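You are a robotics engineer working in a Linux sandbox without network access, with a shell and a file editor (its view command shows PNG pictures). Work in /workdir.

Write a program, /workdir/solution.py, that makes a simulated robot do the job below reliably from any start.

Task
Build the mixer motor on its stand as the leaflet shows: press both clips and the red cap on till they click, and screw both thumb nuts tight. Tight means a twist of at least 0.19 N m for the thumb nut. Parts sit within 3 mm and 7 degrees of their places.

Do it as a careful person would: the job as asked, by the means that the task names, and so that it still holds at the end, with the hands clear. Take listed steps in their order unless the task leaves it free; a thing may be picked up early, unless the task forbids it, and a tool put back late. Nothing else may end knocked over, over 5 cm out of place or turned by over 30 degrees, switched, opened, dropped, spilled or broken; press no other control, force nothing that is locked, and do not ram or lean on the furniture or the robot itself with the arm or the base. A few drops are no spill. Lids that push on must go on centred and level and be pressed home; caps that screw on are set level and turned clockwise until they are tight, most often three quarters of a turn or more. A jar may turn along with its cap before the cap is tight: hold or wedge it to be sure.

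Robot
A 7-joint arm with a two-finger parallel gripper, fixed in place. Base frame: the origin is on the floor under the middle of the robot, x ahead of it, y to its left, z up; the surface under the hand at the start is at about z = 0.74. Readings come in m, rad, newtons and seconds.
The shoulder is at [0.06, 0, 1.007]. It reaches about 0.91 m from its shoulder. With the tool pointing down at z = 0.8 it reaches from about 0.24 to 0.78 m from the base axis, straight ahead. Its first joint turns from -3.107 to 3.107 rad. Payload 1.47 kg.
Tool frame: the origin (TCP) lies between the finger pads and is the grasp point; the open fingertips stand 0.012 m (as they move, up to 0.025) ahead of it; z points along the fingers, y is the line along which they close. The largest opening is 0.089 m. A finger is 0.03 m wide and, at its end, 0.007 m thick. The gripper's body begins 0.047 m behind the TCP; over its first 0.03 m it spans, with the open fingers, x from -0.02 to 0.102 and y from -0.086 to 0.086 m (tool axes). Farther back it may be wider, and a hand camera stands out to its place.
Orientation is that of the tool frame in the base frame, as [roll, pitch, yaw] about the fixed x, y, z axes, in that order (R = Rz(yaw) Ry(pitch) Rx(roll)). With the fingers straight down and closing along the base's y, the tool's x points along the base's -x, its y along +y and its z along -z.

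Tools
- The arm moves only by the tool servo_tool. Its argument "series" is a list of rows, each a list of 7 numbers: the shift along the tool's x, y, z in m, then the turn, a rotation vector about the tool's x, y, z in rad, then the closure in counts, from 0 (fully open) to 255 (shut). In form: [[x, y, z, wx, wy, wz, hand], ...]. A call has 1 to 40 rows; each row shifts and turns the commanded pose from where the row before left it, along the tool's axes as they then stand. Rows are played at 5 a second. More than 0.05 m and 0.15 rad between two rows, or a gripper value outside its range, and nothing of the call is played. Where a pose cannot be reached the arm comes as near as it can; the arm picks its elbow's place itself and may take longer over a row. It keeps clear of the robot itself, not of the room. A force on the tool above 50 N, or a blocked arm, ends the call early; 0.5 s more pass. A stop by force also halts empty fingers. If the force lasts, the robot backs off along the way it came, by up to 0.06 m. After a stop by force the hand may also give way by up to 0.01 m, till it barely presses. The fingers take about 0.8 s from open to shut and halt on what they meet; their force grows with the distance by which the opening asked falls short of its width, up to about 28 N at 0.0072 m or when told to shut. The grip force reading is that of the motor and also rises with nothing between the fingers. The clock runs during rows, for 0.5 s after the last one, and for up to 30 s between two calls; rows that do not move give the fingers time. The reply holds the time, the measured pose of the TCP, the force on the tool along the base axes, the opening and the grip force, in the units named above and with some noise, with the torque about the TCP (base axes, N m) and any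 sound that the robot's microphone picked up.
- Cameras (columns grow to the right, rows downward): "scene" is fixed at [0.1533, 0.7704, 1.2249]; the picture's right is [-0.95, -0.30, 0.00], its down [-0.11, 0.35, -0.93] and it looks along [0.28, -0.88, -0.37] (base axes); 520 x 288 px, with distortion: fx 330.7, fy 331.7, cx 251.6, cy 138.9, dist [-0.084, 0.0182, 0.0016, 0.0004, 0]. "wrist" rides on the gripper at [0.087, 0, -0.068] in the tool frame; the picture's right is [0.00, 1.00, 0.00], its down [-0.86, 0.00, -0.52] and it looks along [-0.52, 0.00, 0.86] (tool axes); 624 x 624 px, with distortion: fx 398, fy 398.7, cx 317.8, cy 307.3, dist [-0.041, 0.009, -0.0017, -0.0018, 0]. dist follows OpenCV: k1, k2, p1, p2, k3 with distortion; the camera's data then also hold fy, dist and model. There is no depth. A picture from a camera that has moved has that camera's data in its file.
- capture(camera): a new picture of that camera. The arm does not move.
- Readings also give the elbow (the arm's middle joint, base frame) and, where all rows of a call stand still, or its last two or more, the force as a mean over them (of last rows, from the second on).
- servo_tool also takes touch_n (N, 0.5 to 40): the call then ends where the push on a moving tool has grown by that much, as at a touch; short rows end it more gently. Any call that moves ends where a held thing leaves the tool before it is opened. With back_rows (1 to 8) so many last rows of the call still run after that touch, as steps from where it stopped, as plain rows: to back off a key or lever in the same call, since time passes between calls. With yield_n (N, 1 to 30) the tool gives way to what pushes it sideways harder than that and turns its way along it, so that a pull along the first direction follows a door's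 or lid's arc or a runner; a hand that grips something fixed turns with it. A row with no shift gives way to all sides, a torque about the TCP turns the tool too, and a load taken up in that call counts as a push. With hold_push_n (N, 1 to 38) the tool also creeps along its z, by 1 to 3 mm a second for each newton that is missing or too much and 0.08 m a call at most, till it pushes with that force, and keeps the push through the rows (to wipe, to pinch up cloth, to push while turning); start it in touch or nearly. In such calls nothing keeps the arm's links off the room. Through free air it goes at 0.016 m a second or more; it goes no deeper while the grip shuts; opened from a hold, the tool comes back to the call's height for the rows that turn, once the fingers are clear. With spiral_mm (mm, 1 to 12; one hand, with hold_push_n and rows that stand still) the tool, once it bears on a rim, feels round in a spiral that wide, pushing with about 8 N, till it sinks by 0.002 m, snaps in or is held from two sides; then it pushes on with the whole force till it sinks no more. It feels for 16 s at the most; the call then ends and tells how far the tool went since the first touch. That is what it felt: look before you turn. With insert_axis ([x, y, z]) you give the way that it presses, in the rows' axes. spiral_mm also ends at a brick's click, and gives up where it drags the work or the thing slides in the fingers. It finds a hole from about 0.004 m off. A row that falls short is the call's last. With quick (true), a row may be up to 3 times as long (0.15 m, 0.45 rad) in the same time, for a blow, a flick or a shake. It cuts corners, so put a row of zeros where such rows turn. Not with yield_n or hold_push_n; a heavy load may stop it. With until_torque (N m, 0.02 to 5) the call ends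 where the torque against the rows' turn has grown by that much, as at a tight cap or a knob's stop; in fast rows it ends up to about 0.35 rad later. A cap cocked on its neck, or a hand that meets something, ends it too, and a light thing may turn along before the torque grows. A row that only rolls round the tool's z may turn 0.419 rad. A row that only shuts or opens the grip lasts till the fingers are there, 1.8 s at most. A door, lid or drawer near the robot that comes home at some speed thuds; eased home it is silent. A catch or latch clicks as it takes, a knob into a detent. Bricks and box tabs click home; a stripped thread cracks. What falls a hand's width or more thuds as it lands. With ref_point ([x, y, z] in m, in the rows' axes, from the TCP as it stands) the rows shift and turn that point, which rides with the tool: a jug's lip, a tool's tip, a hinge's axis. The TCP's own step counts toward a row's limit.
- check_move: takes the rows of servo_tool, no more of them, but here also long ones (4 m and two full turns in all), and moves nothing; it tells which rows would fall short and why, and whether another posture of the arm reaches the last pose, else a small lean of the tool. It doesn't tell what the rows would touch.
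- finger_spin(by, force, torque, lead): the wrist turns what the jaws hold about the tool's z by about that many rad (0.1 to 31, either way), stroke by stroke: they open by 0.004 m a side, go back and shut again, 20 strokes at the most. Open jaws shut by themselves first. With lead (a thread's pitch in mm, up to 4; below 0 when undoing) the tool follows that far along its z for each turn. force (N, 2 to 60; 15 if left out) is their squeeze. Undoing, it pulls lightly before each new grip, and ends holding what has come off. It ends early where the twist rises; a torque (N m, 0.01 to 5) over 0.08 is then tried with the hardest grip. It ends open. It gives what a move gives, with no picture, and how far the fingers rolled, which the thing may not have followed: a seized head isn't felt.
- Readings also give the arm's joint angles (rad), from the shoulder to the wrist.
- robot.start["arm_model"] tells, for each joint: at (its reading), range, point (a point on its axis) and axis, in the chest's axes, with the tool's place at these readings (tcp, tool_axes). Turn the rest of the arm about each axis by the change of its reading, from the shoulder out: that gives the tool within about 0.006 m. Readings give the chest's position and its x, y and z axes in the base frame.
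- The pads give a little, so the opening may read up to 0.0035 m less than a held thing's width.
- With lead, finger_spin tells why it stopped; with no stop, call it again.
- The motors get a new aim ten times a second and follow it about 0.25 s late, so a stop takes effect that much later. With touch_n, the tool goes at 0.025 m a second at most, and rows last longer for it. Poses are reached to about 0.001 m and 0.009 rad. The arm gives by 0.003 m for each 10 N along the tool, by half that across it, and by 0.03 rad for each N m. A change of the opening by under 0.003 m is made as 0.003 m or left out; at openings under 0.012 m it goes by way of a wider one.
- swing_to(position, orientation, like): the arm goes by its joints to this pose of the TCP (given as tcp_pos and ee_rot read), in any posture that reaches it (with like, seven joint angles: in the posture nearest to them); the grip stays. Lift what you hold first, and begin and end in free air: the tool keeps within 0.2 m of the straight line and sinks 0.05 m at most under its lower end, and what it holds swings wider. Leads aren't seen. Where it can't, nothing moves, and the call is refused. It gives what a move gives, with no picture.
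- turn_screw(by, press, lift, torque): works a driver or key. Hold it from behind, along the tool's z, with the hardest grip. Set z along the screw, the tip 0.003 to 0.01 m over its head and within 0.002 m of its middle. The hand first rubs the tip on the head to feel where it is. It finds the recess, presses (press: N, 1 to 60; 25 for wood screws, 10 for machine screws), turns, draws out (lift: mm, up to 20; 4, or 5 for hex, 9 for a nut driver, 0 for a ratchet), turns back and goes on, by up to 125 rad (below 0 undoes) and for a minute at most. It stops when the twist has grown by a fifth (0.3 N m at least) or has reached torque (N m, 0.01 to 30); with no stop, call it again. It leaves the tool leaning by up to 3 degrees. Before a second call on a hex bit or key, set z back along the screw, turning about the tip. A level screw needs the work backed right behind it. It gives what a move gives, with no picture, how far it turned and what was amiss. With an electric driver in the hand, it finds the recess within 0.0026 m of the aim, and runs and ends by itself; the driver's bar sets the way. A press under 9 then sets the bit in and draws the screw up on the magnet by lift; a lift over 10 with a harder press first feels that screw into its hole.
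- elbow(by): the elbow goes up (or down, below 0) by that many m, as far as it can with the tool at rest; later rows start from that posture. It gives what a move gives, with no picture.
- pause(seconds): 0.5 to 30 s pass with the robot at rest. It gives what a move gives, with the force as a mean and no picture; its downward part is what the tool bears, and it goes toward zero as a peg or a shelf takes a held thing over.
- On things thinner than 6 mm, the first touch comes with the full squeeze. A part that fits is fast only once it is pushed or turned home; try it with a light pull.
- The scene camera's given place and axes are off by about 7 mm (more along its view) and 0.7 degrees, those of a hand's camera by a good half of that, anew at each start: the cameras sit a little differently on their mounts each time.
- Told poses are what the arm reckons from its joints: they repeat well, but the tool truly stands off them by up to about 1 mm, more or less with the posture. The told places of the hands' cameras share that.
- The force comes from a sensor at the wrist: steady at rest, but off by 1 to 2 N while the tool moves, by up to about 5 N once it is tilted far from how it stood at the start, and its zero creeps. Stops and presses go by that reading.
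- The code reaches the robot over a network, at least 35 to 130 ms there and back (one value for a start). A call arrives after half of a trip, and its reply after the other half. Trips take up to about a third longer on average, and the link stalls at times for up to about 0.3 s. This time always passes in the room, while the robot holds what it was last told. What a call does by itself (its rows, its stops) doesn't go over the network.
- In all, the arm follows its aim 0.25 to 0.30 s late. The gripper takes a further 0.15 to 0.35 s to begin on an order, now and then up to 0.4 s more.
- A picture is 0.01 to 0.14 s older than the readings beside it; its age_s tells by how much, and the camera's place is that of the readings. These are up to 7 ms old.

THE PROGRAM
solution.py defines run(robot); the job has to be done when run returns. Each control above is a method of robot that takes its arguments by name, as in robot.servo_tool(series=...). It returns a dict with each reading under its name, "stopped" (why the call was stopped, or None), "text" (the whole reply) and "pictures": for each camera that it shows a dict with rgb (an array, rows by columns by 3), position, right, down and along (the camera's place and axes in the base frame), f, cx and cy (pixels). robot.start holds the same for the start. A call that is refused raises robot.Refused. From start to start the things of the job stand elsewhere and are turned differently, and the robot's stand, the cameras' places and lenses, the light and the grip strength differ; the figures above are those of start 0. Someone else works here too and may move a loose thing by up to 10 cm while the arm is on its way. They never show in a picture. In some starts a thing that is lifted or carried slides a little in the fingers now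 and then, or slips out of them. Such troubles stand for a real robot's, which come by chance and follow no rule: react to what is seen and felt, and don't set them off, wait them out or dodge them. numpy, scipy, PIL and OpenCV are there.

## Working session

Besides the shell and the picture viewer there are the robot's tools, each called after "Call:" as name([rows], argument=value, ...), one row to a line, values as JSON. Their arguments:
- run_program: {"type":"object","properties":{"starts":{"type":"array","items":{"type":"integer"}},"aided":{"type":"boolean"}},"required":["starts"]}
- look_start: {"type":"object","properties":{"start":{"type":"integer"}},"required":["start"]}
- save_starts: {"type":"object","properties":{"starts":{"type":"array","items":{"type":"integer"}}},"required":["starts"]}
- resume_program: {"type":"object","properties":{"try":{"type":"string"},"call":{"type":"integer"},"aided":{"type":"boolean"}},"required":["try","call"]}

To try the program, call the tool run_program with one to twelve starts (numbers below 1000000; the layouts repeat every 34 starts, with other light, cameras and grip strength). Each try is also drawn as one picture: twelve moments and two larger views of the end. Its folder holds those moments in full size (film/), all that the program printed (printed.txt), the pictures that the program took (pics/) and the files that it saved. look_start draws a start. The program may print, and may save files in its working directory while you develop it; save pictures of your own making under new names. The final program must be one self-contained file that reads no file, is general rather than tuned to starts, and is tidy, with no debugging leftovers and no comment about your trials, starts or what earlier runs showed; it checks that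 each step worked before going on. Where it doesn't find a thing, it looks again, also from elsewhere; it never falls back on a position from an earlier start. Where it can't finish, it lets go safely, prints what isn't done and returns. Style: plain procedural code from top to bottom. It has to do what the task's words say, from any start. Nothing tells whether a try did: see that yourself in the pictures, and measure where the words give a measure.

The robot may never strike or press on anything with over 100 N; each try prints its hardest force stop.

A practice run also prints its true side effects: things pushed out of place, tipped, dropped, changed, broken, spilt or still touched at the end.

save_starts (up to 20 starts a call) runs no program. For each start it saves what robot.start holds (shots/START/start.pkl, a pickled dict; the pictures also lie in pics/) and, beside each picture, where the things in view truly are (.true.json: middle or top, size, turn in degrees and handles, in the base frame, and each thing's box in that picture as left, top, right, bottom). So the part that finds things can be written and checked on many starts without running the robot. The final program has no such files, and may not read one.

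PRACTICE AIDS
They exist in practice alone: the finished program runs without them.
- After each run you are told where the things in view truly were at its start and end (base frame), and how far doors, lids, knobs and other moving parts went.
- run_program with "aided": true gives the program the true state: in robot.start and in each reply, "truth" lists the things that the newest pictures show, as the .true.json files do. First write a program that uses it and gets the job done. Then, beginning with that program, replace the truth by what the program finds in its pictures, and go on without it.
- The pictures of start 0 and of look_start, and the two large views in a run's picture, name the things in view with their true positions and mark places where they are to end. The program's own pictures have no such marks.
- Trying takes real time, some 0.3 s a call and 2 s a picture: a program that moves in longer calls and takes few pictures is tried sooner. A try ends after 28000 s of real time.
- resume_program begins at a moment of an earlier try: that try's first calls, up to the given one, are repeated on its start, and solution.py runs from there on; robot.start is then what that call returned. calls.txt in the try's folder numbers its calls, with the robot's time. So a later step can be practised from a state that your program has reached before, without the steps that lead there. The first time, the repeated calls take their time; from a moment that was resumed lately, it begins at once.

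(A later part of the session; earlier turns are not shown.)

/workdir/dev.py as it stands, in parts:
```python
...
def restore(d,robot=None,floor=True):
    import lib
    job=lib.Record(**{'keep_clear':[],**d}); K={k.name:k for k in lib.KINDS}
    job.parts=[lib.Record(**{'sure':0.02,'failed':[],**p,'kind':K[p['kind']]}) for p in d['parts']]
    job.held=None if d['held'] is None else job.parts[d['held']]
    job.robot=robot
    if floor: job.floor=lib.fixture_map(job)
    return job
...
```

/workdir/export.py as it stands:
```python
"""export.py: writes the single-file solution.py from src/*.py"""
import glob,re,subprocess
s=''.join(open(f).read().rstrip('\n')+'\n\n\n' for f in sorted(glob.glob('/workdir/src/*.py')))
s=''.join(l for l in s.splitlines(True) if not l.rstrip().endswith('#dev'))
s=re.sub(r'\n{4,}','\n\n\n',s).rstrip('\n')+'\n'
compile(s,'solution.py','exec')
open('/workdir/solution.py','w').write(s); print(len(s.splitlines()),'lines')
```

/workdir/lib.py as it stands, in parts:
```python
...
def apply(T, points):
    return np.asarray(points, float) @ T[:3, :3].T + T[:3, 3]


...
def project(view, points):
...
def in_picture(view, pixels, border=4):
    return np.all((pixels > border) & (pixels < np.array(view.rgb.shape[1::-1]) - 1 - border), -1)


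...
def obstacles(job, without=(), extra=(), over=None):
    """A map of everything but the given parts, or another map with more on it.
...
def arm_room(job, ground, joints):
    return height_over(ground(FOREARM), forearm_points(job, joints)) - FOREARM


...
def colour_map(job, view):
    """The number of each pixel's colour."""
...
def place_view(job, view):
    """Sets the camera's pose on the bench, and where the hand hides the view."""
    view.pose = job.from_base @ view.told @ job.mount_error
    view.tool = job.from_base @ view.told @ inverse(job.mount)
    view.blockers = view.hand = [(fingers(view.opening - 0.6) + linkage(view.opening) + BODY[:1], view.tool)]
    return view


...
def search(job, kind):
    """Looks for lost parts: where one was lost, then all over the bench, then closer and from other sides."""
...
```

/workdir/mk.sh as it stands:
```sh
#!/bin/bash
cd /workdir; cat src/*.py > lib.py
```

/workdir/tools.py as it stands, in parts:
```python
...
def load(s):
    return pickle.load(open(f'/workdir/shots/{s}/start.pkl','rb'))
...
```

```bash
cd /workdir && cat > t61.py <<'E'
import pickle,dev,lib,glob,re,sys,os
from lib import *
for r in sorted(glob.glob(f'runs/{sys.argv[1]}_start*')):
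    L=[(int(re.match(r'\[(\d+)',l)[1]),l.split()[1],np.array(eval(re.search(r'q=(\[[^]]*\])',l)[1]))) for l in open(r+'/log.txt') if 'q=[' in l]
    bad=[x for x in L if abs(x[2][2])>0.9]
    if not bad: continue
    V=sorted(int(os.path.basename(f)[:-4]) for f in glob.glob(r+'/v/*.pkl')); out=[]; last=None
    for n,name,q in bad:
        v=max([k for k in V if k<=n and k>30] or [min(k for k in V if k>50)])
        if v!=last: job=dev.restore(pickle.load(open(f'{r}/v/{v}.pkl','rb'))['job']); g=obstacles(job,[job.held]); last=v
        out.append(f'{n}:{q[2]:.1f}/{q[5]:.1f}/{arm_room(job,g,q):.0f}')
    print(r[5:],' '.join(out)[:420])
E
OMP_NUM_THREADS=1 python t61.py 033; OMP_NUM_THREADS=1 python t61.py 031
```

```text
033_start1023 38:-1.2/-0.7/134 39:-1.0/-0.8/107 67:-1.2/-0.6/134 71:-1.3/-0.5/225 79:-1.7/-0.5/274 220:-0.9/1.1/227 221:-0.9/1.1/227 223:-1.0/1.1/228 224:-1.0/1.0/183 226:-1.0/1.0/184 227:-0.9/0.9/156 228:-0.9/0.9/156 229:-1.0/1.0/208 231:-0.9/1.1/253 233:-0.9/1.2/254
033_start250 75:1.0/1.0/300 76:1.0/1.0/300 84:1.0/1.0/308
033_start251 85:1.5/-0.0/236 86:1.5/-0.0/234 514:-1.0/1.1/192 515:-1.0/1.1/189
033_start253 1:-1.0/1.9/512
033_start256 495:-1.7/-0.6/176 497:-2.1/-0.8/143 499:-2.1/-0.8/143 500:-2.2/-1.0/104 501:-2.2/-1.0/104 502:-2.1/-0.8/144
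033_start257 97:-1.8/-0.2/237 98:-1.8/-0.2/237 99:-1.9/0.1/153 101:-1.7/-0.0/241 102:-1.9/0.3/128 104:-1.9/0.3/127 105:-2.0/0.3/116 106:-2.0/0.3/116 107:-1.9/0.2/151 109:-1.6/-0.4/310
033_start259 592:-0.9/1.1/193 593:-0.9/1.1/190
033_start260 102:-1.1/1.1/243 103:-1.1/1.1/243 105:-1.2/1.0/208 107:-1.2/1.0/206 108:-1.2/0.9/190 109:-1.0/0.7/107 110:-1.0/0.7/108 111:-1.2/1.0/230 113:-1.1/1.2/266 114:-1.1/1.2/266 116:-1.1/1.2/266 388:-1.0/0.4/195 389:-1.8/0.2/241 390:-1.8/0.2/241 391:-1.8/0.2/241 393:-1.7/0.1/217 395:-1.7/0.1/216 396:-1.6/0.0/188 397:-1.5/-0.0/167 398:-1.5/-0.0/167 399:-1.8/0.2/240 401:-1.8/0.2/240 402:-1.8/0.2/240 403:-2.7/0.5/279 404:-2.7/0
031_start208 352:-1.0/0.4/220 501:-1.0/1.1/194 502:-1.0/1.1/191
031_start215 326:-1.0/1.1/227 327:-1.0/1.1/227 328:-1.0/1.1/227 329:-1.0/1.1/227 331:-1.1/1.1/226 332:-1.1/1.1/227 333:-1.0/1.0/175 335:-1.0/1.0/178 336:-1.0/0.9/154 337:-1.0/0.9/154 338:-1.0/0.9/153 339:-1.0/0.9/153 340:-1.0/0.9/154 341:-1.0/0.9/154 342:-1.0/0.9/153 343:-1.0/0.9/153 344:-1.0/0.9/153 345:-1.0/0.9/154 346:-1.0/0.9/153 347:-1.0/0.9/152 348:-1.0/0.9/153 349:-1.0/0.9/153 350:-1.0/1.0/202 352:-1.0/1.2/253 353:-1.0/1.2
031_start223 161:1.0/1.2/267 162:1.0/1.2/267 163:1.0/1.2/267 165:1.0/1.2/266 166:1.0/1.1/221 168:1.0/1.1/220 171:1.0/1.1/245 173:1.0/1.2/289 175:1.0/1.2/290
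031_start226 377:-1.0/0.4/253 378:-1.9/0.1/227 379:-1.9/0.1/226 381:-1.7/0.0/207 382:-1.7/0.0/207 384:-1.7/0.0/207 385:-1.7/-0.0/194 386:-1.7/-0.0/193 387:-1.7/0.0/206 388:-1.7/0.0/204 390:-1.7/0.0/204 391:-1.5/-0.1/159 392:-1.5/-0.1/159 393:-1.8/0.1/228 395:-1.9/0.1/251 397:-1.9/0.2/251 398:-1.9/0.2/251 399:-1.9/0.2/251 400:-2.6/0.5/251 401:-2.6/0.5/251 402:-2.8/0.7/388 542:-1.1/1.1/192
031_start234 70:1.1/-0.4/206 71:1.8/-0.4/250 72:1.3/-0.8/137 74:1.3/-0.8/128 75:1.3/-0.8/128 77:1.3/-0.8/127 78:1.3/-0.8/125 79:1.3/-0.8/114 80:1.3/-0.8/113 81:1.4/-0.8/148 83:2.5/0.0/327 84:2.5/0.0/326 382:1.1/-0.7/198
031_start235 468:0.9/1.2/339 469:0.9/1.2/339 471:1.0/1.0/319 472:1.0/1.0/319 474:1.0/1.0/319 475:1.0/1.0/304 476:0.9/0.9/269 477:0.9/0.9/269 478:1.0/1.1/345 479:1.0/1.1/342 481:0.9/1.2/362 483:0.9/1.2/363 484:0.9/1.3/380
```

```bash
cd /workdir && ./mk.sh && cp exp_main.py solution.py
```

```text
(no output)
```

Call:
run_program(starts=[260,261,262,263,264,265,266,267,268,269,270,271], aided=true)

```text
start 260: the program ran to its end; ended at 1216 s after 598 calls; force stops 0; side effects: none; picture: runs/034_start260/film.png
truly, at the start (base frame, m): motor bearing middle [0.222, -0.432, 0.75], turned -167.0 degrees; motor bearing middle [0.33, -0.148, 0.744], turned 171.0 degrees; mixer armature middle [0.356, -0.297, 0.819], turned 130.0 degrees; air baffle middle [0.17, -0.527, 0.755], turned -116.0 degrees; wound stator middle [0.173, -0.338, 0.767], turned 91.0 degrees; insulating collar middle [-0.058, -0.605, 0.749], turned -123.0 degrees; brush plate middle [0.107, -0.732, 0.746], turned -163.0 degrees; motor brush middle [0.225, -0.215, 0.748], turned -113.0 degrees; copper choke middle [0.386, -0.161, 0.758], turned 12.0 degrees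; motor brush middle [0.315, -0.431, 0.754], turned 113.0 degrees; bearing bridge middle [0.208, -0.803, 0.757], turned -61.0 degrees; brush clip middle [0.445, -0.045, 0.746], turned 126.0 degrees; thumb nut middle [0.263, -0.25, 0.763], turned -115.0 degrees; brush clip middle [0.628, -0.379, 0.746], turned 112.0 degrees; thumb nut middle [0.492, -0.067, 0.754], turned 110.0 degrees; bearing cap middle [0.642, -0.324, 0.747], turned 54.0 degrees
truly, at the end (base frame, m): mixer armature middle [0.269, -0.446, 0.817], turned 100.0 degrees; air baffle middle [0.269, -0.446, 0.777], turned 45.0 degrees; wound stator middle [0.269, -0.446, 0.81], turned 45.0 degrees; insulating collar middle [0.269, -0.446, 0.837], turned -135.0 degrees; brush plate middle [0.269, -0.446, 0.852], turned -135.0 degrees; motor brush middle [0.284, -0.461, 0.859], turned -135.0 degrees; motor brush middle [0.255, -0.431, 0.859], turned -135.0 degrees; bearing bridge middle [0.269, -0.446, 0.867], turned -135.0 degrees; brush clip middle [0.284, -0.461, 0.863], turned -135.0 degrees; thumb nut middle [0.295, -0.419, 0.892], turned -139.0 degrees; brush clip middle [0.254, -0.431, 0.863], turned 44.0 degrees; thumb nut middle [0.242, -0.472, 0.892], turned -155.0 degrees; bearing cap middle [0.269, -0.446, 0.885], turned 67.0 degrees; motor leaflet middle [0.388, -0.593, 0.873], turned -135.0 degrees; motor parts board middle [0.417, -0.248, 0.753], turned -135.0 degrees
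                                                                                                                                                                                                                                                                                                                                                                                                                                                                                                                                                                                                                                                                                                                                                                                                                                                                                                                                                                                                                                                                                                                                                                                                                                                                                                                                                                                                                                                                                                                                                                                                                                                                                                                                                                                                                                                                                                                                                                                                                                                                                                                                                                                                                                                                                                                                                                                                                                                                                                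                                                                                                  .

start 261: the program ran to its end; ended at 1043 s after 501 calls; force stops 0; side effects: none; picture: runs/034_start261/film.png
truly, at the start (base frame, m): motor bearing middle [0.356, 0.31, 0.753], turned 25.0 degrees; motor bearing middle [0.221, 0.382, 0.753], turned -143.0 degrees; mixer armature middle [0.386, 0.543, 0.81], turned -24.0 degrees; air baffle middle [0.562, 0.011, 0.755], turned 104.0 degrees; wound stator middle [0.845, 0.125, 0.767], turned -85.0 degrees; insulating collar middle [0.653, -0.068, 0.749], turned 14.0 degrees; brush plate middle [0.627, 0.129, 0.746], turned 161.0 degrees; motor brush middle [0.151, 0.342, 0.744], turned -130.0 degrees; copper choke middle [0.565, 0.232, 0.749], turned 179.0 degrees; motor brush middle [0.465, 0.337, 0.748], turned -124.0 degrees; copper choke middle [0.358, 0.162, 0.749], turned 42.0 degrees; bearing bridge middle [0.462, 0.093, 0.757], turned -149.0 degrees; brush clip middle [0.238, 0.234, 0.746], turned 116.0 degrees; thumb nut middle [0.314, 0.624, 0.754], turned 111.0 degrees; brush clip middle [0.381, 0.136, 0.746], turned 22.0 degrees; thumb nut middle [0.294, 0.572, 0.754], turned 115.0 degrees
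truly, at the end (base frame, m): air baffle middle [0.481, 0.233, 0.777], turned 135.0 degrees; wound stator middle [0.481, 0.233, 0.81], turned -46.0 degrees; insulating collar middle [0.481, 0.233, 0.837], turned -46.0 degrees; brush plate middle [0.481, 0.233, 0.852], turned 134.0 degrees; motor brush middle [0.496, 0.248, 0.859], turned -46.0 degrees; motor brush middle [0.466, 0.219, 0.859], turned -46.0 degrees; bearing bridge middle [0.48, 0.233, 0.867], turned 135.0 degrees; brush clip middle [0.496, 0.248, 0.863], turned -46.0 degrees; thumb nut middle [0.508, 0.206, 0.892], turned 92.0 degrees; brush clip middle [0.466, 0.219, 0.863], turned -46.0 degrees; thumb nut middle [0.454, 0.26, 0.892], turned 95.0 degrees; bearing cap middle [0.48, 0.233, 0.885], turned 85.0 degrees; motor leaflet middle [0.622, 0.365, 0.873], turned -44.0 degrees; motor parts board middle [0.283, 0.382, 0.753], turned -45.0 degrees
                                                                                                                                                                                                                                                                                                                                                                                                                                                                                                                                                                                                                                                                                                                                                                                                                                                                                                                                                                                                                                                                                                                                                                                                                                                                                                                                                                                                                                                                                                                          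                                                                                                                                                                                                                                                                                                                                                                                                                                                                                                                                                                                                                                                                                                                                                                                                                                                                                                                                                                                                                                                                        .

start 262: the program ran to its end; ended at 1210 s after 623 calls; force stops 0; side effects: none; picture: runs/034_start262/film.png
truly, at the start (base frame, m): motor bearing middle [0.391, 0.295, 0.749], turned 179.0 degrees; motor bearing middle [0.481, 0.557, 0.744], turned -5.0 degrees; mixer armature middle [0.425, 0.346, 0.819], turned 149.0 degrees; air baffle middle [0.565, 0.12, 0.755], turned -64.0 degrees; wound stator middle [0.677, 0.172, 0.767], turned 41.0 degrees; insulating collar middle [0.636, 0.015, 0.749], turned 128.0 degrees; brush plate middle [0.745, -0.032, 0.746], turned 44.0 degrees; motor brush middle [0.342, 0.268, 0.748], turned 128.0 degrees; motor brush middle [0.49, 0.251, 0.748], turned -168.0 degrees;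 bearing bridge middle [0.775, 0.135, 0.757], turned -1.0 degrees; brush clip middle [0.432, 0.208, 0.746], turned 82.0 degrees; thumb nut middle [0.194, 0.394, 0.754], turned -50.0 degrees; brush clip middle [0.304, 0.544, 0.755], turned -168.0 degrees; thumb nut middle [0.528, 0.625, 0.754], turned 174.0 degrees; bearing cap middle [0.253, 0.355, 0.747], turned -117.0 degrees
truly, at the end (base frame, m): air baffle middle [0.552, 0.305, 0.777], turned 135.0 degrees; wound stator middle [0.552, 0.305, 0.81], turned 135.0 degrees; insulating collar middle [0.552, 0.305, 0.837], turned 135.0 degrees; brush plate middle [0.551, 0.305, 0.852], turned -45.0 degrees; bearing bridge middle [0.551, 0.305, 0.867], turned -45.0 degrees; brush clip middle [0.537, 0.29, 0.863], turned 135.0 degrees; thumb nut middle [0.578, 0.277, 0.892], turned -143.0 degrees; brush clip middle [0.566, 0.319, 0.863], turned 135.0 degrees; thumb nut middle [0.525, 0.331, 0.892], turned 150.0 degrees; bearing cap middle [0.551, 0.305, 0.885], turned -106.0 degrees; motor leaflet middle [0.712, 0.42, 0.873], turned -45.0 degrees; motor parts board middle [0.354, 0.453, 0.753], turned -45.0 degrees
                                                                                                                                                                                                                                                                                                                                                                                                                                                                                                                                                                                                                                                                                                                                                                                                                                                                                                                                                                                                                                                                                                                                                                                                                                                       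                                                                                                                                                                                                                                                                                                                                                                                                                                                                                                                                                                                                                                                                                                                                                                                                                                                                                                                                                                                                                                                                                                                                                                                                                                                                                                                                           .

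start 263: the program ran to its end; ended at 1210 s after 619 calls; force stops 0; side effects: none; picture: runs/034_start263/film.png
truly, at the start (base frame, m): motor bearing middle [0.297, 0.332, 0.744], turned 67.0 degrees; motor bearing middle [0.49, 0.282, 0.748], turned 109.0 degrees; mixer armature middle [0.331, 0.669, 0.81], turned 4.0 degrees; air baffle middle [0.397, 0.225, 0.755], turned -24.0 degrees; wound stator middle [0.595, 0.188, 0.767], turned 155.0 degrees; insulating collar middle [0.537, -0.003, 0.749], turned 28.0 degrees; brush plate middle [0.501, 0.13, 0.746], turned 45.0 degrees; motor brush middle [0.341, 0.354, 0.748], turned -132.0 degrees; copper choke middle [0.217, 0.515, 0.758], turned -98.0 degrees; motor brush middle [0.211, 0.665, 0.748], turned 36.0 degrees; copper choke middle [0.131, 0.402, 0.749], turned -26.0 degrees; bearing bridge middle [0.746, 0.13, 0.757], turned 115.0 degrees; brush clip middle [0.394, 0.367, 0.752], turned -66.0 degrees; thumb nut middle [0.335, 0.287, 0.754], turned -20.0 degrees; brush clip middle [0.356, 0.321, 0.746], turned 134.0 degrees; thumb nut middle [0.475, 0.371, 0.76], turned 108.0 degrees
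truly, at the end (base frame, m): air baffle middle [0.445, 0.34, 0.777], turned -45.0 degrees; wound stator middle [0.446, 0.34, 0.81], turned 135.0 degrees; insulating collar middle [0.446, 0.34, 0.837], turned -45.0 degrees; brush plate middle [0.446, 0.34, 0.852], turned 135.0 degrees; motor brush middle [0.431, 0.325, 0.859], turned -45.0 degrees; motor brush middle [0.46, 0.355, 0.859], turned -45.0 degrees; bearing bridge middle [0.445, 0.34, 0.867], turned 135.0 degrees; brush clip middle [0.461, 0.355, 0.863], turned 135.0 degrees; thumb nut middle [0.419, 0.366, 0.892], turned -43.0 degrees; brush clip middle [0.431, 0.325, 0.863], turned 135.0 degrees; thumb nut middle [0.472, 0.313, 0.892], turned 87.0 degrees; bearing cap middle [0.445, 0.34, 0.885], turned 109.0 degrees; motor leaflet middle [0.593, 0.459, 0.873], turned -45.0 degrees; motor parts board middle [0.247, 0.488, 0.753], turned -45.0 degrees
                                                                                                                                                                                                                                                                                                                                                                                                                                                                                                                                                                                                                                                                                                                                                                                                                                                                                                                                                                                                                                                                                                                                                                                                                                                                                                                                                                                                                                                                                                                            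                                                                                                                                                                                                                                                                                                                                                                                                                                                                                                                                                                                                                                                                                                                                                                                                                                                                                                                                                                                                                                                                      .

start 264: the program ran to its end; ended at 1154 s after 550 calls; force stops 0; side effects: none; picture: runs/034_start264/film.png
truly, at the start (base frame, m): motor bearing middle [0.366, 0.537, 0.749], turned -87.0 degrees; motor bearing middle [0.419, 0.18, 0.744], turned -138.0 degrees; mixer armature middle [0.489, 0.262, 0.816], turned -40.0 degrees; air baffle middle [0.58, 0.032, 0.755], turned -43.0 degrees; wound stator middle [0.647, 0.155, 0.767], turned 33.0 degrees; insulating collar middle [0.708, 0.091, 0.749], turned 45.0 degrees; brush plate middle [0.72, -0.059, 0.746], turned -82.0 degrees; motor brush middle [0.234, 0.337, 0.748], turned -134.0 degrees; copper choke middle [0.253, 0.303, 0.745], turned 136.0 degrees;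 motor brush middle [0.226, 0.411, 0.757], turned -72.0 degrees; copper choke middle [0.274, 0.346, 0.758], turned -68.0 degrees; bearing bridge middle [0.807, 0.045, 0.757], turned 143.0 degrees; brush clip middle [0.142, 0.377, 0.746], turned 14.0 degrees; thumb nut middle [0.536, 0.364, 0.754], turned -113.0 degrees; brush clip middle [0.468, 0.076, 0.746], turned -128.0 degrees; thumb nut middle [0.334, 0.484, 0.763], turned -132.0 degrees
truly, at the end (base frame, m): brush plate middle [0.551, 0.233, 0.852], turned -45.0 degrees; motor brush middle [0.537, 0.219, 0.859], turned -46.0 degrees; motor brush middle [0.566, 0.248, 0.859], turned 136.0 degrees; bearing bridge middle [0.552, 0.233, 0.867], turned 135.0 degrees; brush clip middle [0.566, 0.248, 0.863], turned -45.0 degrees; thumb nut middle [0.525, 0.26, 0.892], turned -25.0 degrees; brush clip middle [0.537, 0.219, 0.863], turned -45.0 degrees; thumb nut middle [0.578, 0.206, 0.892], turned -152.0 degrees; bearing cap middle [0.552, 0.233, 0.885], turned -158.0 degrees; motor leaflet middle [0.691, 0.367, 0.873], turned -44.0 degrees; motor parts board middle [0.353, 0.382, 0.753], turned -45.0 degrees
                                                                                                                                                                                                                                                                                                                                                                                                                                                                                                                                                                                                                                                                                                                                                                                                                                                                                                                                                                                                                                                                                                                                                                                                                                                        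                                                                                                                                                                                                                                                                                                                                                                                                                                                                                                                                                                                                                                                                                                                                                                                                                                                                                                                                                                                                                                                                                                                                                                                                                                                                                                                                          .

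start 265: the program ran to its end; ended at 1028 s after 500 calls; force stops 0; side effects: none; picture: runs/034_start265/film.png
truly, at the start (base frame, m): motor bearing middle [0.587, 0.121, 0.744], turned 18.0 degrees; motor bearing middle [0.342, 0.419, 0.753], turned -118.0 degrees; mixer armature middle [0.503, 0.424, 0.81], turned -138.0 degrees; air baffle middle [0.462, 0.194, 0.755], turned -120.0 degrees; wound stator middle [0.603, 0.231, 0.767], turned 137.0 degrees; insulating collar middle [0.659, 0.009, 0.749], turned 163.0 degrees; brush plate middle [0.782, 0.133, 0.746], turned -50.0 degrees; motor brush middle [0.411, 0.343, 0.748], turned 144.0 degrees; copper choke middle [0.221, 0.482, 0.758], turned -122.0 degrees; motor brush middle [0.336, 0.708, 0.748], turned -130.0 degrees; copper choke middle [0.354, 0.648, 0.749], turned -27.0 degrees; bearing bridge middle [0.86, 0.225, 0.757], turned 99.0 degrees; brush clip middle [0.242, 0.556, 0.755], turned -174.0 degrees; thumb nut middle [0.267, 0.51, 0.763], turned 73.0 degrees; brush clip middle [0.411, 0.623, 0.746], turned 180.0 degrees; thumb nut middle [0.284, 0.569, 0.763], turned -134.0 degrees
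truly, at the end (base frame, m): mixer armature middle [0.516, 0.34, 0.817], turned -108.0 degrees; air baffle middle [0.516, 0.34, 0.777], turned 135.0 degrees; wound stator middle [0.516, 0.34, 0.81], turned 135.0 degrees; insulating collar middle [0.516, 0.34, 0.837], turned 135.0 degrees; brush plate middle [0.516, 0.34, 0.852], turned -45.0 degrees; motor brush middle [0.502, 0.325, 0.859], turned 135.0 degrees; motor brush middle [0.531, 0.355, 0.859], turned -45.0 degrees; bearing bridge middle [0.516, 0.34, 0.867], turned 135.0 degrees; brush clip middle [0.531, 0.355, 0.863], turned 135.0 degrees; thumb nut middle [0.489, 0.366, 0.892], turned 52.0 degrees; brush clip middle [0.501, 0.325, 0.863], turned 135.0 degrees; thumb nut middle [0.543, 0.313, 0.892], turned -157.0 degrees; bearing cap middle [0.516, 0.34, 0.885], turned -61.0 degrees; motor leaflet middle [0.662, 0.467, 0.873], turned -44.0 degrees; motor parts board middle [0.318, 0.488, 0.753], turned -45.0 degrees
                                                                                                                                                                                                                                                                                                                                                                                                                                                                                                                                                                                                                                                                                                                                                                                                                                                                                                                                                                                                                                                                                                                                                                                                                                                                                                                                                                                                                                                       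                                                                                                                                                                                                                                                                                                                                                                                                                                                                                                                                                                                                                                                                                                                                                                                                                                                                                                                                                                                                                                                                                                                                           .

start 266: the program ran to its end; ended at 1466 s after 719 calls; force stops 0; side effects: none; picture: runs/034_start266/film.png
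truly, at the start (base frame, m): motor bearing middle [0.537, 0.089, 0.744], turned 179.0 degrees; mixer armature middle [0.252, 0.21, 0.81], turned 21.0 degrees; air baffle middle [0.513, -0.004, 0.755], turned -55.0 degrees; wound stator middle [0.438, 0.134, 0.767], turned -165.0 degrees; insulating collar middle [0.697, -0.076, 0.749], turned 26.0 degrees; brush plate middle [0.637, 0.059, 0.746], turned 96.0 degrees; motor brush middle [0.563, 0.157, 0.754], turned -135.0 degrees; copper choke middle [0.512, 0.24, 0.755], turned 38.0 degrees; motor brush middle [0.355, 0.156, 0.748], turned -180.0 degrees; bearing bridge middle [0.834, 0.022, 0.757], turned 120.0 degrees; brush clip middle [0.345, 0.111, 0.746], turned -50.0 degrees; thumb nut middle [0.46, 0.288, 0.754], turned -158.0 degrees; thumb nut middle [0.329, 0.235, 0.763], turned 125.0 degrees; bearing cap middle [0.366, 0.295, 0.756], turned -19.0 degrees
truly, at the end (base frame, m): air baffle middle [0.516, 0.198, 0.777], turned -45.0 degrees; wound stator middle [0.516, 0.198, 0.81], turned 135.0 degrees; insulating collar middle [0.516, 0.198, 0.837], turned -45.0 degrees; brush plate middle [0.516, 0.198, 0.852], turned 135.0 degrees; motor brush middle [0.502, 0.183, 0.859], turned 134.0 degrees; motor brush middle [0.531, 0.212, 0.859], turned 135.0 degrees; bearing bridge middle [0.516, 0.197, 0.867], turned 135.0 degrees; brush clip middle [0.501, 0.183, 0.863], turned -45.0 degrees; thumb nut middle [0.489, 0.225, 0.892], turned 178.0 degrees; brush clip middle [0.531, 0.213, 0.863], turned -45.0 degrees; thumb nut middle [0.543, 0.171, 0.892], turned 101.0 degrees; bearing cap middle [0.516, 0.197, 0.885], turned -52.0 degrees; motor leaflet middle [0.664, 0.317, 0.873], turned -45.0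 degrees; motor parts board middle [0.318, 0.347, 0.753], turned -45.0 degrees
                                                                                                                                                                                                                                                                                                                                                                                                                                                                                                                                                                                                                                                                                                                                                                                                                                                                                                                                                                                                                                                                                                                                                                                                                                                                                                                                                                                                                                                                                                                                                                                                                                                                                                                                                                                                                                                                                                                                                                                                                                                                                                                                                                                                                                                                                                                                                                                                                 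                                                                                                                                                                                 .

start 267: the program ran to its end; ended at 1195 s after 583 calls; force stops 0; side effects: none; picture: runs/034_start267/film.png
truly, at the start (base frame, m): motor bearing middle [0.173, 0.447, 0.744], turned 165.0 degrees; motor bearing middle [0.408, 0.165, 0.744], turned -17.0 degrees; mixer armature middle [0.27, 0.457, 0.819], turned 151.0 degrees; air baffle middle [0.581, -0.009, 0.755], turned -167.0 degrees; wound stator middle [0.616, 0.133, 0.767], turned -137.0 degrees; insulating collar middle [0.67, 0.053, 0.749], turned 135.0 degrees; brush plate middle [0.465, 0.097, 0.746], turned 160.0 degrees; motor brush middle [0.508, 0.484, 0.748], turned -5.0 degrees; copper choke middle [0.229, 0.247, 0.749], turned 46.0 degrees; motor brush middle [0.345, 0.125, 0.748], turned 8.0 degrees; copper choke middle [0.218, 0.3, 0.758], turned 43.0 degrees; bearing bridge middle [0.816, -0.029, 0.757], turned 139.0 degrees; brush clip middle [0.419, 0.369, 0.755], turned -174.0 degrees; thumb nut middle [0.598, 0.238, 0.758], turned -118.0 degrees; brush clip middle [0.129, 0.39, 0.746], turned 83.0 degrees; thumb nut middle [0.168, 0.354, 0.763], turned -78.0 degrees
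truly, at the end (base frame, m): insulating collar middle [0.517, 0.198, 0.837], turned 135.0 degrees; brush plate middle [0.516, 0.198, 0.852], turned 135.0 degrees; motor brush middle [0.53, 0.213, 0.859], turned -45.0 degrees; motor brush middle [0.501, 0.184, 0.859], turned -45.0 degrees; bearing bridge middle [0.516, 0.198, 0.867], turned 135.0 degrees; brush clip middle [0.501, 0.184, 0.863], turned 135.0 degrees; thumb nut middle [0.489, 0.225, 0.892], turned -54.0 degrees; brush clip middle [0.531, 0.213, 0.863], turned 135.0 degrees; thumb nut middle [0.543, 0.171, 0.892], turned -99.0 degrees; bearing cap middle [0.516, 0.198, 0.885], turned 119.0 degrees; motor leaflet middle [0.678, 0.314, 0.873], turned -45.0 degrees; motor parts board middle [0.318, 0.346, 0.753], turned -45.0 degrees
                                                                                                                                                                                                                                                                                                                                                                                                                                                                                                                                                                                                                                                                                                                                                                                                                                                                                                                                                                                                                                                                                                                                                                                                                                                                                                                                                                                                                                                                                                                                                                                                                                                    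                                                                                                                                                                                                                                                                                                                                                                                                                                                                                                                                                                                                                                                                                                                                                                                                                                                                                                                                              .

start 268: the program ran to its end; ended at 1180 s after 580 calls; force stops 0; side effects: none; picture: runs/034_start268/film.png
truly, at the start (base frame, m): motor bearing middle [0.601, 0.259, 0.748], turned -61.0 degrees; motor bearing middle [0.301, 0.322, 0.753], turned 115.0 degrees; mixer armature middle [0.462, 0.316, 0.81], turned 20.0 degrees; air baffle middle [0.522, 0.076, 0.755], turned 11.0 degrees; wound stator middle [0.625, 0.121, 0.767], turned -46.0 degrees; insulating collar middle [0.656, -0.061, 0.749], turned 87.0 degrees; brush plate middle [0.746, 0.011, 0.746], turned -30.0 degrees; motor brush middle [0.36, 0.577, 0.748], turned 130.0 degrees; copper choke middle [0.366, 0.305, 0.745], turned 42.0 degrees; motor brush middle [0.299, 0.508, 0.757], turned -55.0 degrees; copper choke middle [0.243, 0.514, 0.758], turned 124.0 degrees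; bearing bridge middle [0.869, 0.096, 0.757], turned -105.0 degrees; brush clip middle [0.19, 0.469, 0.755], turned -110.0 degrees; thumb nut middle [0.23, 0.394, 0.763], turned 155.0 degrees; brush clip middle [0.127, 0.411, 0.746], turned -94.0 degrees; thumb nut middle [0.328, 0.45, 0.763], turned -21.0 degrees
truly, at the end (base frame, m): mixer armature middle [0.516, 0.269, 0.817], turned 20.0 degrees; air baffle middle [0.516, 0.269, 0.777], turned -45.0 degrees; wound stator middle [0.517, 0.269, 0.81], turned -45.0 degrees; insulating collar middle [0.517, 0.269, 0.837], turned 135.0 degrees; brush plate middle [0.517, 0.269, 0.852], turned -45.0 degrees; motor brush middle [0.531, 0.284, 0.859], turned 135.0 degrees; bearing bridge middle [0.516, 0.268, 0.867], turned -45.0 degrees; brush clip middle [0.502, 0.254, 0.863], turned -45.0 degrees; thumb nut middle [0.543, 0.242, 0.892], turned 135.0 degrees; brush clip middle [0.532, 0.284, 0.863], turned 135.0 degrees; thumb nut middle [0.489, 0.296, 0.892], turned -43.0 degrees; bearing cap middle [0.516, 0.268, 0.885], turned 180.0 degrees; motor leaflet middle [0.664, 0.388, 0.873], turned -45.0 degrees; motor parts board middle [0.293, 0.428, 0.753], turned -47.0 degrees
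                                                                                                                                                                                                                                                                                                                                                                                                                                                                                                                                                                                                                                                                                                                                                                                                                                                                                                                                                                                                                                                                                                                                                                                                                                                                                                                                                                                                                                                                                                                                                                                                                                                                                                                                                                                                                                                                                                                                                                                                                                                                                                                                                                                                                                                                                                                                                                                                                                                                                                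                                                                                                  .

start 269: the program ran to its end; ended at 1209 s after 587 calls; force stops 0; side effects: none; picture: runs/034_start269/film.png
truly, at the start (base frame, m): motor bearing middle [0.472, 0.245, 0.744], turned 103.0 degrees; motor bearing middle [0.414, 0.472, 0.753], turned 5.0 degrees; mixer armature middle [0.233, 0.452, 0.81], turned 103.0 degrees; air baffle middle [0.608, 0.145, 0.755], turned 113.0 degrees; wound stator middle [0.752, 0.204, 0.767], turned 46.0 degrees; insulating collar middle [0.718, 0.057, 0.749], turned -65.0 degrees; brush plate middle [0.826, -0.001, 0.746], turned -40.0 degrees; motor brush middle [0.46, 0.6, 0.744], turned 174.0 degrees; copper choke middle [0.607, 0.592, 0.749], turned -56.0 degrees; motor brush middle [0.59, 0.42, 0.748], turned -164.0 degrees; copper choke middle [0.493, 0.317, 0.745], turned -138.0 degrees; bearing bridge middle [0.896, 0.161, 0.757], turned -124.0 degrees; brush clip middle [0.341, 0.349, 0.746], turned -131.0 degrees; thumb nut middle [0.552, 0.231, 0.754], turned 32.0 degrees; brush clip middle [0.393, 0.55, 0.755], turned -176.0 degrees; thumb nut middle [0.363, 0.423, 0.763], turned 122.0 degrees
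truly, at the end (base frame, m): mixer armature middle [0.623, 0.304, 0.817], turned 133.0 degrees; air baffle middle [0.622, 0.304, 0.777], turned -45.0 degrees; wound stator middle [0.623, 0.304, 0.81], turned 135.0 degrees; insulating collar middle [0.622, 0.304, 0.837], turned -45.0 degrees; brush plate middle [0.623, 0.304, 0.852], turned -45.0 degrees; motor brush middle [0.637, 0.319, 0.859], turned 135.0 degrees; bearing bridge middle [0.622, 0.304, 0.867], turned -45.0 degrees; brush clip middle [0.608, 0.29, 0.863], turned -45.0 degrees; thumb nut middle [0.595, 0.331, 0.892], turned 12.0 degrees; brush clip middle [0.637, 0.319, 0.863], turned -45.0 degrees; thumb nut middle [0.649, 0.277, 0.892], turned 102.0 degrees; bearing cap middle [0.622, 0.304, 0.885], turned -47.0 degrees; motor leaflet middle [0.77, 0.423, 0.873], turned -45.0 degrees; motor parts board middle [0.424, 0.453, 0.753], turned -45.0 degrees
                                                                                                                                                                                                                                                                                                                                                                                                                                                                                                                                                                                                                                                                                                                                                                                                                                                                                                                                                                                                                                                                                                                                                                                                                                                                                                                                                                                                                                                                                                                    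                                                                                                                                                                                                                                                                                                                                                                                                                                                                                                                                                                                                                                                                                                                                                                                                                                                                                                                                                                                                                                                                              .

start 270: the program ran to its end; ended at 540 s after 314 calls; force stops 0; side effects: none; picture: runs/034_start270/film.png
truly, at the start (base frame, m): motor bearing middle [0.262, 0.265, 0.744], turned -81.0 degrees; motor bearing middle [0.408, 0.214, 0.744], turned -83.0 degrees; mixer armature middle [0.359, 0.372, 0.819], turned 112.0 degrees; air baffle middle [0.434, 0.085, 0.755], turned 112.0 degrees; wound stator middle [0.61, 0.17, 0.767], turned -138.0 degrees; insulating collar middle [0.604, 0.034, 0.749], turned 52.0 degrees; brush plate middle [0.702, -0.016, 0.746], turned -71.0 degrees; motor brush middle [0.573, 0.256, 0.748], turned -81.0 degrees; copper choke middle [0.235, 0.494, 0.758], turned 12.0 degrees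; motor brush middle [0.243, 0.588, 0.757], turned 12.0 degrees; copper choke middle [0.447, 0.411, 0.745], turned -114.0 degrees; bearing bridge middle [0.81, 0.19, 0.757], turned 108.0 degrees; brush clip middle [0.41, 0.283, 0.746], turned 143.0 degrees; thumb nut middle [0.136, 0.581, 0.754], turned -117.0 degrees; brush clip middle [0.341, 0.205, 0.746], turned 112.0 degrees; thumb nut middle [0.163, 0.503, 0.763], turned -88.0 degrees
truly, at the end (base frame, m): motor bearing middle [0.262, 0.265, 0.744], turned -81.0 degrees; mixer armature middle [0.481, 0.304, 0.817], turned 142.0 degrees; air baffle middle [0.434, 0.085, 0.755], turned 112.0 degrees; wound stator middle [0.61, 0.17, 0.767], turned -138.0 degrees; insulating collar middle [0.604, 0.034, 0.749], turned 52.0 degrees; brush plate middle [0.702, -0.016, 0.746], turned -71.0 degrees; motor brush middle [0.573, 0.256, 0.748], turned -81.0 degrees; copper choke middle [0.235, 0.494, 0.758], turned 12.0 degrees; motor brush middle [0.243, 0.588, 0.757], turned 12.0 degrees; copper choke middle [0.447, 0.411, 0.745], turned -114.0 degrees; bearing bridge middle [0.81, 0.19, 0.757], turned 108.0 degrees; brush clip middle [0.41, 0.283, 0.746], turned 143.0 degrees; thumb nut middle [0.136, 0.581, 0.754], turned -117.0 degrees; brush clip middle [0.341, 0.205, 0.746], turned 112.0 degrees; thumb nut middle [0.163, 0.503, 0.763], turned -88.0 degrees; bearing cap middle [0.117, 0.461, 0.752], turned 13.0 degrees
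                                                                                                                                                                                                                                                                                                                                                                                                                                                                                                                                                                                                                                                                                                                                                                                                                                                                                                                                                                                                                                                                                                                                                                                                                                                                                                                                                                                                                                                                                                                                                                                                                                                                                                                                                                                                                                                                                                                                                                                                                                                                                                                                                                                                                                                                                                                                                                                                                                                                                                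                                                                                                  .

start 271: the program ran to its end; ended at 1020 s after 508 calls; force stops 0; side effects: none; picture: runs/034_start271/film.png
truly, at the start (base frame, m): motor bearing middle [0.393, 0.189, 0.744], turned 46.0 degrees; motor bearing middle [0.273, 0.651, 0.744], turned -23.0 degrees; mixer armature middle [0.182, 0.464, 0.819], turned 76.0 degrees; air baffle middle [0.441, 0.052, 0.755], turned -40.0 degrees; wound stator middle [0.726, 0.129, 0.767], turned -41.0 degrees; insulating collar middle [0.598, -0.1, 0.749], turned 119.0 degrees; brush plate middle [0.619, 0.041, 0.746], turned 15.0 degrees; motor brush middle [0.242, 0.61, 0.748], turned 48.0 degrees; motor brush middle [0.321, 0.208, 0.748], turned 172.0 degrees; bearing bridge middle [0.506, 0.162, 0.757], turned 38.0 degrees; brush clip middle [0.089, 0.487, 0.746], turned 155.0 degrees; thumb nut middle [0.394, 0.648, 0.754], turned -127.0 degrees; thumb nut middle [0.286, 0.369, 0.763], turned -22.0 degrees; bearing cap middle [0.27, 0.243, 0.752], turned 137.0 degrees
truly, at the end (base frame, m): air baffle middle [0.445, 0.269, 0.777], turned -45.0 degrees; wound stator middle [0.446, 0.269, 0.81], turned -45.0 degrees; insulating collar middle [0.446, 0.269, 0.837], turned 135.0 degrees; brush plate middle [0.446, 0.269, 0.852], turned -45.0 degrees; motor brush middle [0.46, 0.284, 0.859], turned 135.0 degrees; motor brush middle [0.431, 0.255, 0.859], turned 135.0 degrees; bearing bridge middle [0.445, 0.268, 0.867], turned -45.0 degrees; brush clip middle [0.46, 0.284, 0.863], turned 135.0 degrees; thumb nut middle [0.472, 0.242, 0.892], turned -151.0 degrees; brush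 clip middle [0.431, 0.254, 0.863], turned 135.0 degrees; thumb nut middle [0.419, 0.296, 0.892], turned -45.0 degrees; bearing cap middle [0.445, 0.268, 0.885], turned 128.0 degrees; motor leaflet middle [0.593, 0.388, 0.873], turned -45.0 degrees; motor parts board middle [0.247, 0.417, 0.753], turned -45.0 degrees
                                                                                                                                                                                                                                                                                                                                                                                                                                                                                                                                                                                                                                                                                                                                                                                                                                                                                                                                                                                                                                                                                                                                                                                                                                                                                                                                                                                                                                                                                                                                                                                                                                                                                                                                                                                                                                                                                                                                                                                                                                                                                                                                                                 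                                                                                                                                                                                                                                                                                                                                                                                                                                 .
```

```bash
cd /workdir && python export.py && W=420 python sm.py 034
```

```text
2133 lines
034_start260 REF [] |0 beari@36(c18 L20>20) |9 brush@261 brush@267>rest(c20 L30>62) brush@286 brush@294>rest brush@312 insp@338:0.7/0.72 T[-0.9, 1.3, 0.4, 180.0] |10 clip@338 pressT15 |11 clip@373 pressT15 |12 bridg@408(c16 L50>50) |14 cap@464 pressT11 |15 nut@497 s19 s16 s2 tw.25T |16 nut@527>rest(c13 L35>55) hold[0.39, 0.53, 0.13, -0.42, 0.34, 2.7, -0.42] nut@546>rest nut@564 s18 s16 s4 tw.25T END 17 1216s 

034_start261 [] |0 beari@21(c19 L50>50) |3 stato@98(c13 L30>30) resync@122:[-1.29 0.88 -1.22] |9 brush@245>rest(c18 L25>55) brush@249>rest(c23 L25>65) brush@269 |10 clip@296 pressT16 |11 clip@331 pressT16 |14 cap@409 hold[0.34, 0.52, 0.0, 0.15, 1.13, -11.88, 0.04] pressT7 |15 nut@438 s17 s16 s5 tw.25T |16 nut@468 s18 s16 s4 tw.25T END 17 1043s 

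034_start262 [] |0 beari@28(c24 L20>7) |2 baffl@78 hold[0.47, 0.6, -0.55, -0.03, -0.52, -0.58, -4.65] |3 stato@101 !the stator has slipped. stato@119>rest hold[0.3, 0.63, 1.71, 0.06, 4.7, 10.19, 0.1] stato@135>rest(c17 L55> ... 452 yield@470:3.49  pressT0 |15 nut@481>rest nut@500 s19 s16 s3 tw.25T |16 nut@529 !the thumb nut has slipped. nut@548 !the thumb nut has slipped. nut@568>rest(c12 L10>59) nut@587 s20 s15 s2 tw.25T END 17 1210s 

034_start263 [] |0 nut@21>rest clip@41>rest beari@59>rest beari@79>rest beari@97(c19 L50>50) |5 plate@224 insp@248:0.54/0.71 T[0.8, 0.4, 0.2] |9 brush@319 brush@325>rest(c14 L55>36) brush@345 yield@366:4.27  insp@378:0.82/0.85 T[0.8, 1.1, 1.0, 180.0] |10 clip@378 pressF25 resync@420:[1.81 1.2 0.18] 0. pressT16 |11 clip@442 pressT17 |14 cap@524 pressT11 |15 nut@556 s19 s16 s2 tw.25T |16 nut@587 s18 s16 s4 tw.25T END 17 1210s 

034_start264 [] |0 beari@23(c20 L0>0) |1 armat@47 resync@69:[-0.42 -0.28 -2.1  |7 choke@189>rest(c25 L55>35) choke@209 insp@235:0.64/0.64 T[0.6, -1.0, 1.1, 180.0] |8 brush@235>rest brush@253 |10 clip@301 pressT14 |11 clip@336 pressT14 |13 beari@393 !there is no free way for the arm. beari@399 |14 cap@422 pressT9 |15 nut@453>rest(c15 L45>45) nut@472>rest nut@488 s19 s16 s4 tw.25T |16 nut@517 s20 s15 s2 tw.25T END 17 1154s 

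034_start265 [] |0 beari@23(c19 L50>50) |1 armat@50 insp@77:0.39/0.45 T[0.3, 0.9, 0.6] |7 choke@194 resync@216:[-1.06 -0.07 -2.9  |9 brush@245>rest brush@262 |10 clip@286 pressT15 |11 clip@322 pressT14 |14 cap@406 pressT10 |15 nut@439 s21 s15 s2 tw.25T |16 nut@467 s17 s16 s4 tw.25T END 17 1028s 

034_start266 [] |0 choke@21>rest beari@39(c19 L45>45) !the bearing is no longer where it was. beari@58(c19 L45>45) NOCARRY@73 |8 brush@252 insp@276:0.57/0.66 T[0.2, -1.6, -0.1] |9 brush@276 insp@299:0.56/0.73 T[-0.6, -2.3,  ...  -1.39, 7.21, -0.01] cap@593 !the red cap is no longer where it was. cap@605>rest cap@623 pressT10 insp@657:0.33/0.45 T[-1.3, -0.9, -1.1] |15 nut@657 s21 s16 s1 tw.25T |16 nut@687 s17 s16 s4 tw.25T END 17 1466s 

034_start267 [] |0 nut@23>rest beari@43(c19 L50>50) |1 armat@72 insp@98:0.41/0.42 T[0.5, 0.3, 0.4] |3 stato@122 resync@148:[-1.41 -0.48 -0.9  |4 colla@149 !the collar was not gripped as planned. colla@168 |9 brush@284>rest brush@305 |10 clip@330 pressT16 |11 clip@365 pressT15 |14 cap@449 pressT10 |15 nut@481>rest(c17 L60>30) nut@500>rest nut@519 s17 s16 s5 tw.25T |16 nut@551 s18 s16 s4 tw.25T END 17 1195s 

034_start268 [] |0 choke@23>rest beari@40>rest beari@60(c19 L50>50) |4 colla@161 resync@182:[-0.85 0.14 -2.4 ] |5 plate@186 insp@209:0.58/0.68 T[0.2, -0.5, -0.2] |6 choke@209>rest(c23 L45>45) choke@227 |9 brush@300 resync@3 ... -1.86 |10 clip@327 pressT15 |11 clip@364>rest(c15 L30>60) clip@382>rest(c16 L30>60) clip@401 pressT15 |14 cap@484 yield@503:3.06  pressT9 |15 nut@519 s20 s16 s2 tw.25T |16 nut@548 s18 s15 s4 tw.25T END 17 1180s 

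034_start269 [] |0 choke@23>rest(c20 L45>45) beari@40(c19 L50>50) !the bearing is no longer where it was. beari@58(c18 L50>50) |7 choke@226>rest(c18 L45>45) choke@246 |9 brush@295>rest(c14 L35>35) brush@313>rest(c15 L60>30) ... , 0.7, 180.0] |10 clip@357 pressT16 |11 clip@395 pressT14 |12 bridg@435 !there is no free way for the arm. bridg@443 |14 cap@488 pressT11 |15 nut@524 s20 s16 s2 tw.25T |16 nut@555 s18 s16 s4 tw.25T END 17 1209s 

034_start270 ['air baffle'] |0 beari@28(c18 L50>50) |1 armat@56 hold[0.39, 0.39, -0.05, 0.14, -0.15, -0.02, 0.0] insp@81:0.37/0.39 T[1.2, 0.5, 0.4] |2 !the air baffle was not found. END 2 540s 

034_start271 [] |0 beari@21(c19 L50>50) |1 armat@48 resync@72:[ 0.42 -0.71 -2.5  |4 colla@121 yield@139:57.49 resync@148:[-0.21 0.07 -2.2 ] |5 plate@151 insp@174:0.57/0.71 T[-0.4, -1.9, -0.1] |10 clip@275 pressT15 |11 clip@310 pressT16 |14 cap@395 pressT11 |15 nut@428 s16 s5 tw.25T |16 nut@457>rest nut@475 s17 s15 s5 tw.25T END 17 1020s 
```

```bash
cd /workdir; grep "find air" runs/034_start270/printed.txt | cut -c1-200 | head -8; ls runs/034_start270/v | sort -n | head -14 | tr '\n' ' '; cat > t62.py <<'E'
import pickle,dev,lib,glob,os,sys
from lib import *
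r='runs/034_start270'; N=sorted(int(os.path.basename(f)[:-4]) for f in glob.glob(r+'/v/*.pkl'))
job=dev.restore(pickle.load(open(f'{r}/v/{N[12]}.pkl','rb'))['job']); print(job.mat)
c=apply(job.from_base,np.array([434,85,755.])); print(c)
tiles=[]
PAL=np.array([(60,140,80),(230,230,230),(150,90,50),(255,130,0),(220,200,0),(255,0,0),(0,80,255),(0,0,0)],np.uint8)
for n in N[:10]:
    v=dev.fat(pickle.load(open(f'{r}/v/{n}.pkl','rb'))); place_view(job,v); p=project(v,c)
    if in_picture(v,p,30):
        col=PAL[colour_map(job,v)]
        tiles.append(np.vstack([cv2.getRectSubPix(im,(200,200),tuple(map(float,p))) for im in (v.rgb,col)])); print(n,p.round())
cv2.imwrite('tmp/see.png',np.hstack(tiles[:5])[...,::-1])
E
OMP_NUM_THREADS=1 python t62.py
```

```text
[21 30s] find air baffle [0.29 0.03 0.   0.   0.14] []
[28 71s] find air baffle [0.03 0.   0.04 0.14 0.  ] []
[94 198s] find air baffle [0.   0.06 0.22 0.22 0.  ] []
[121 235s] find air baffle [0.06 0.   0.   0.   0.  ] []
[153 288s] find air baffle [0.06 0.   0.   0.   0.  ] []
[171 318s] find air baffle [0.   0.04 0.23 0.   0.  ] []
[197 356s] find air baffle [0.   0.05 0.   0.   0.  ] []
[230 408s] find air baffle [0.05 0.   0.   0.   0.04] []
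3.pkl 5.pkl 7.pkl 9.pkl 11.pkl 13.pkl 15.pkl 17.pkl 19.pkl 21.pkl 24.pkl 28.pkl 34.pkl 36.pkl [138. 152. 125.]
[ 122.20123272 -188.00304443   15.21124671]
3 [387. 411.]
5 [481. 442.]
7 [ 54. 367.]
15 [553. 531.]
19 [221. 498.]
21 [497. 325.]
```

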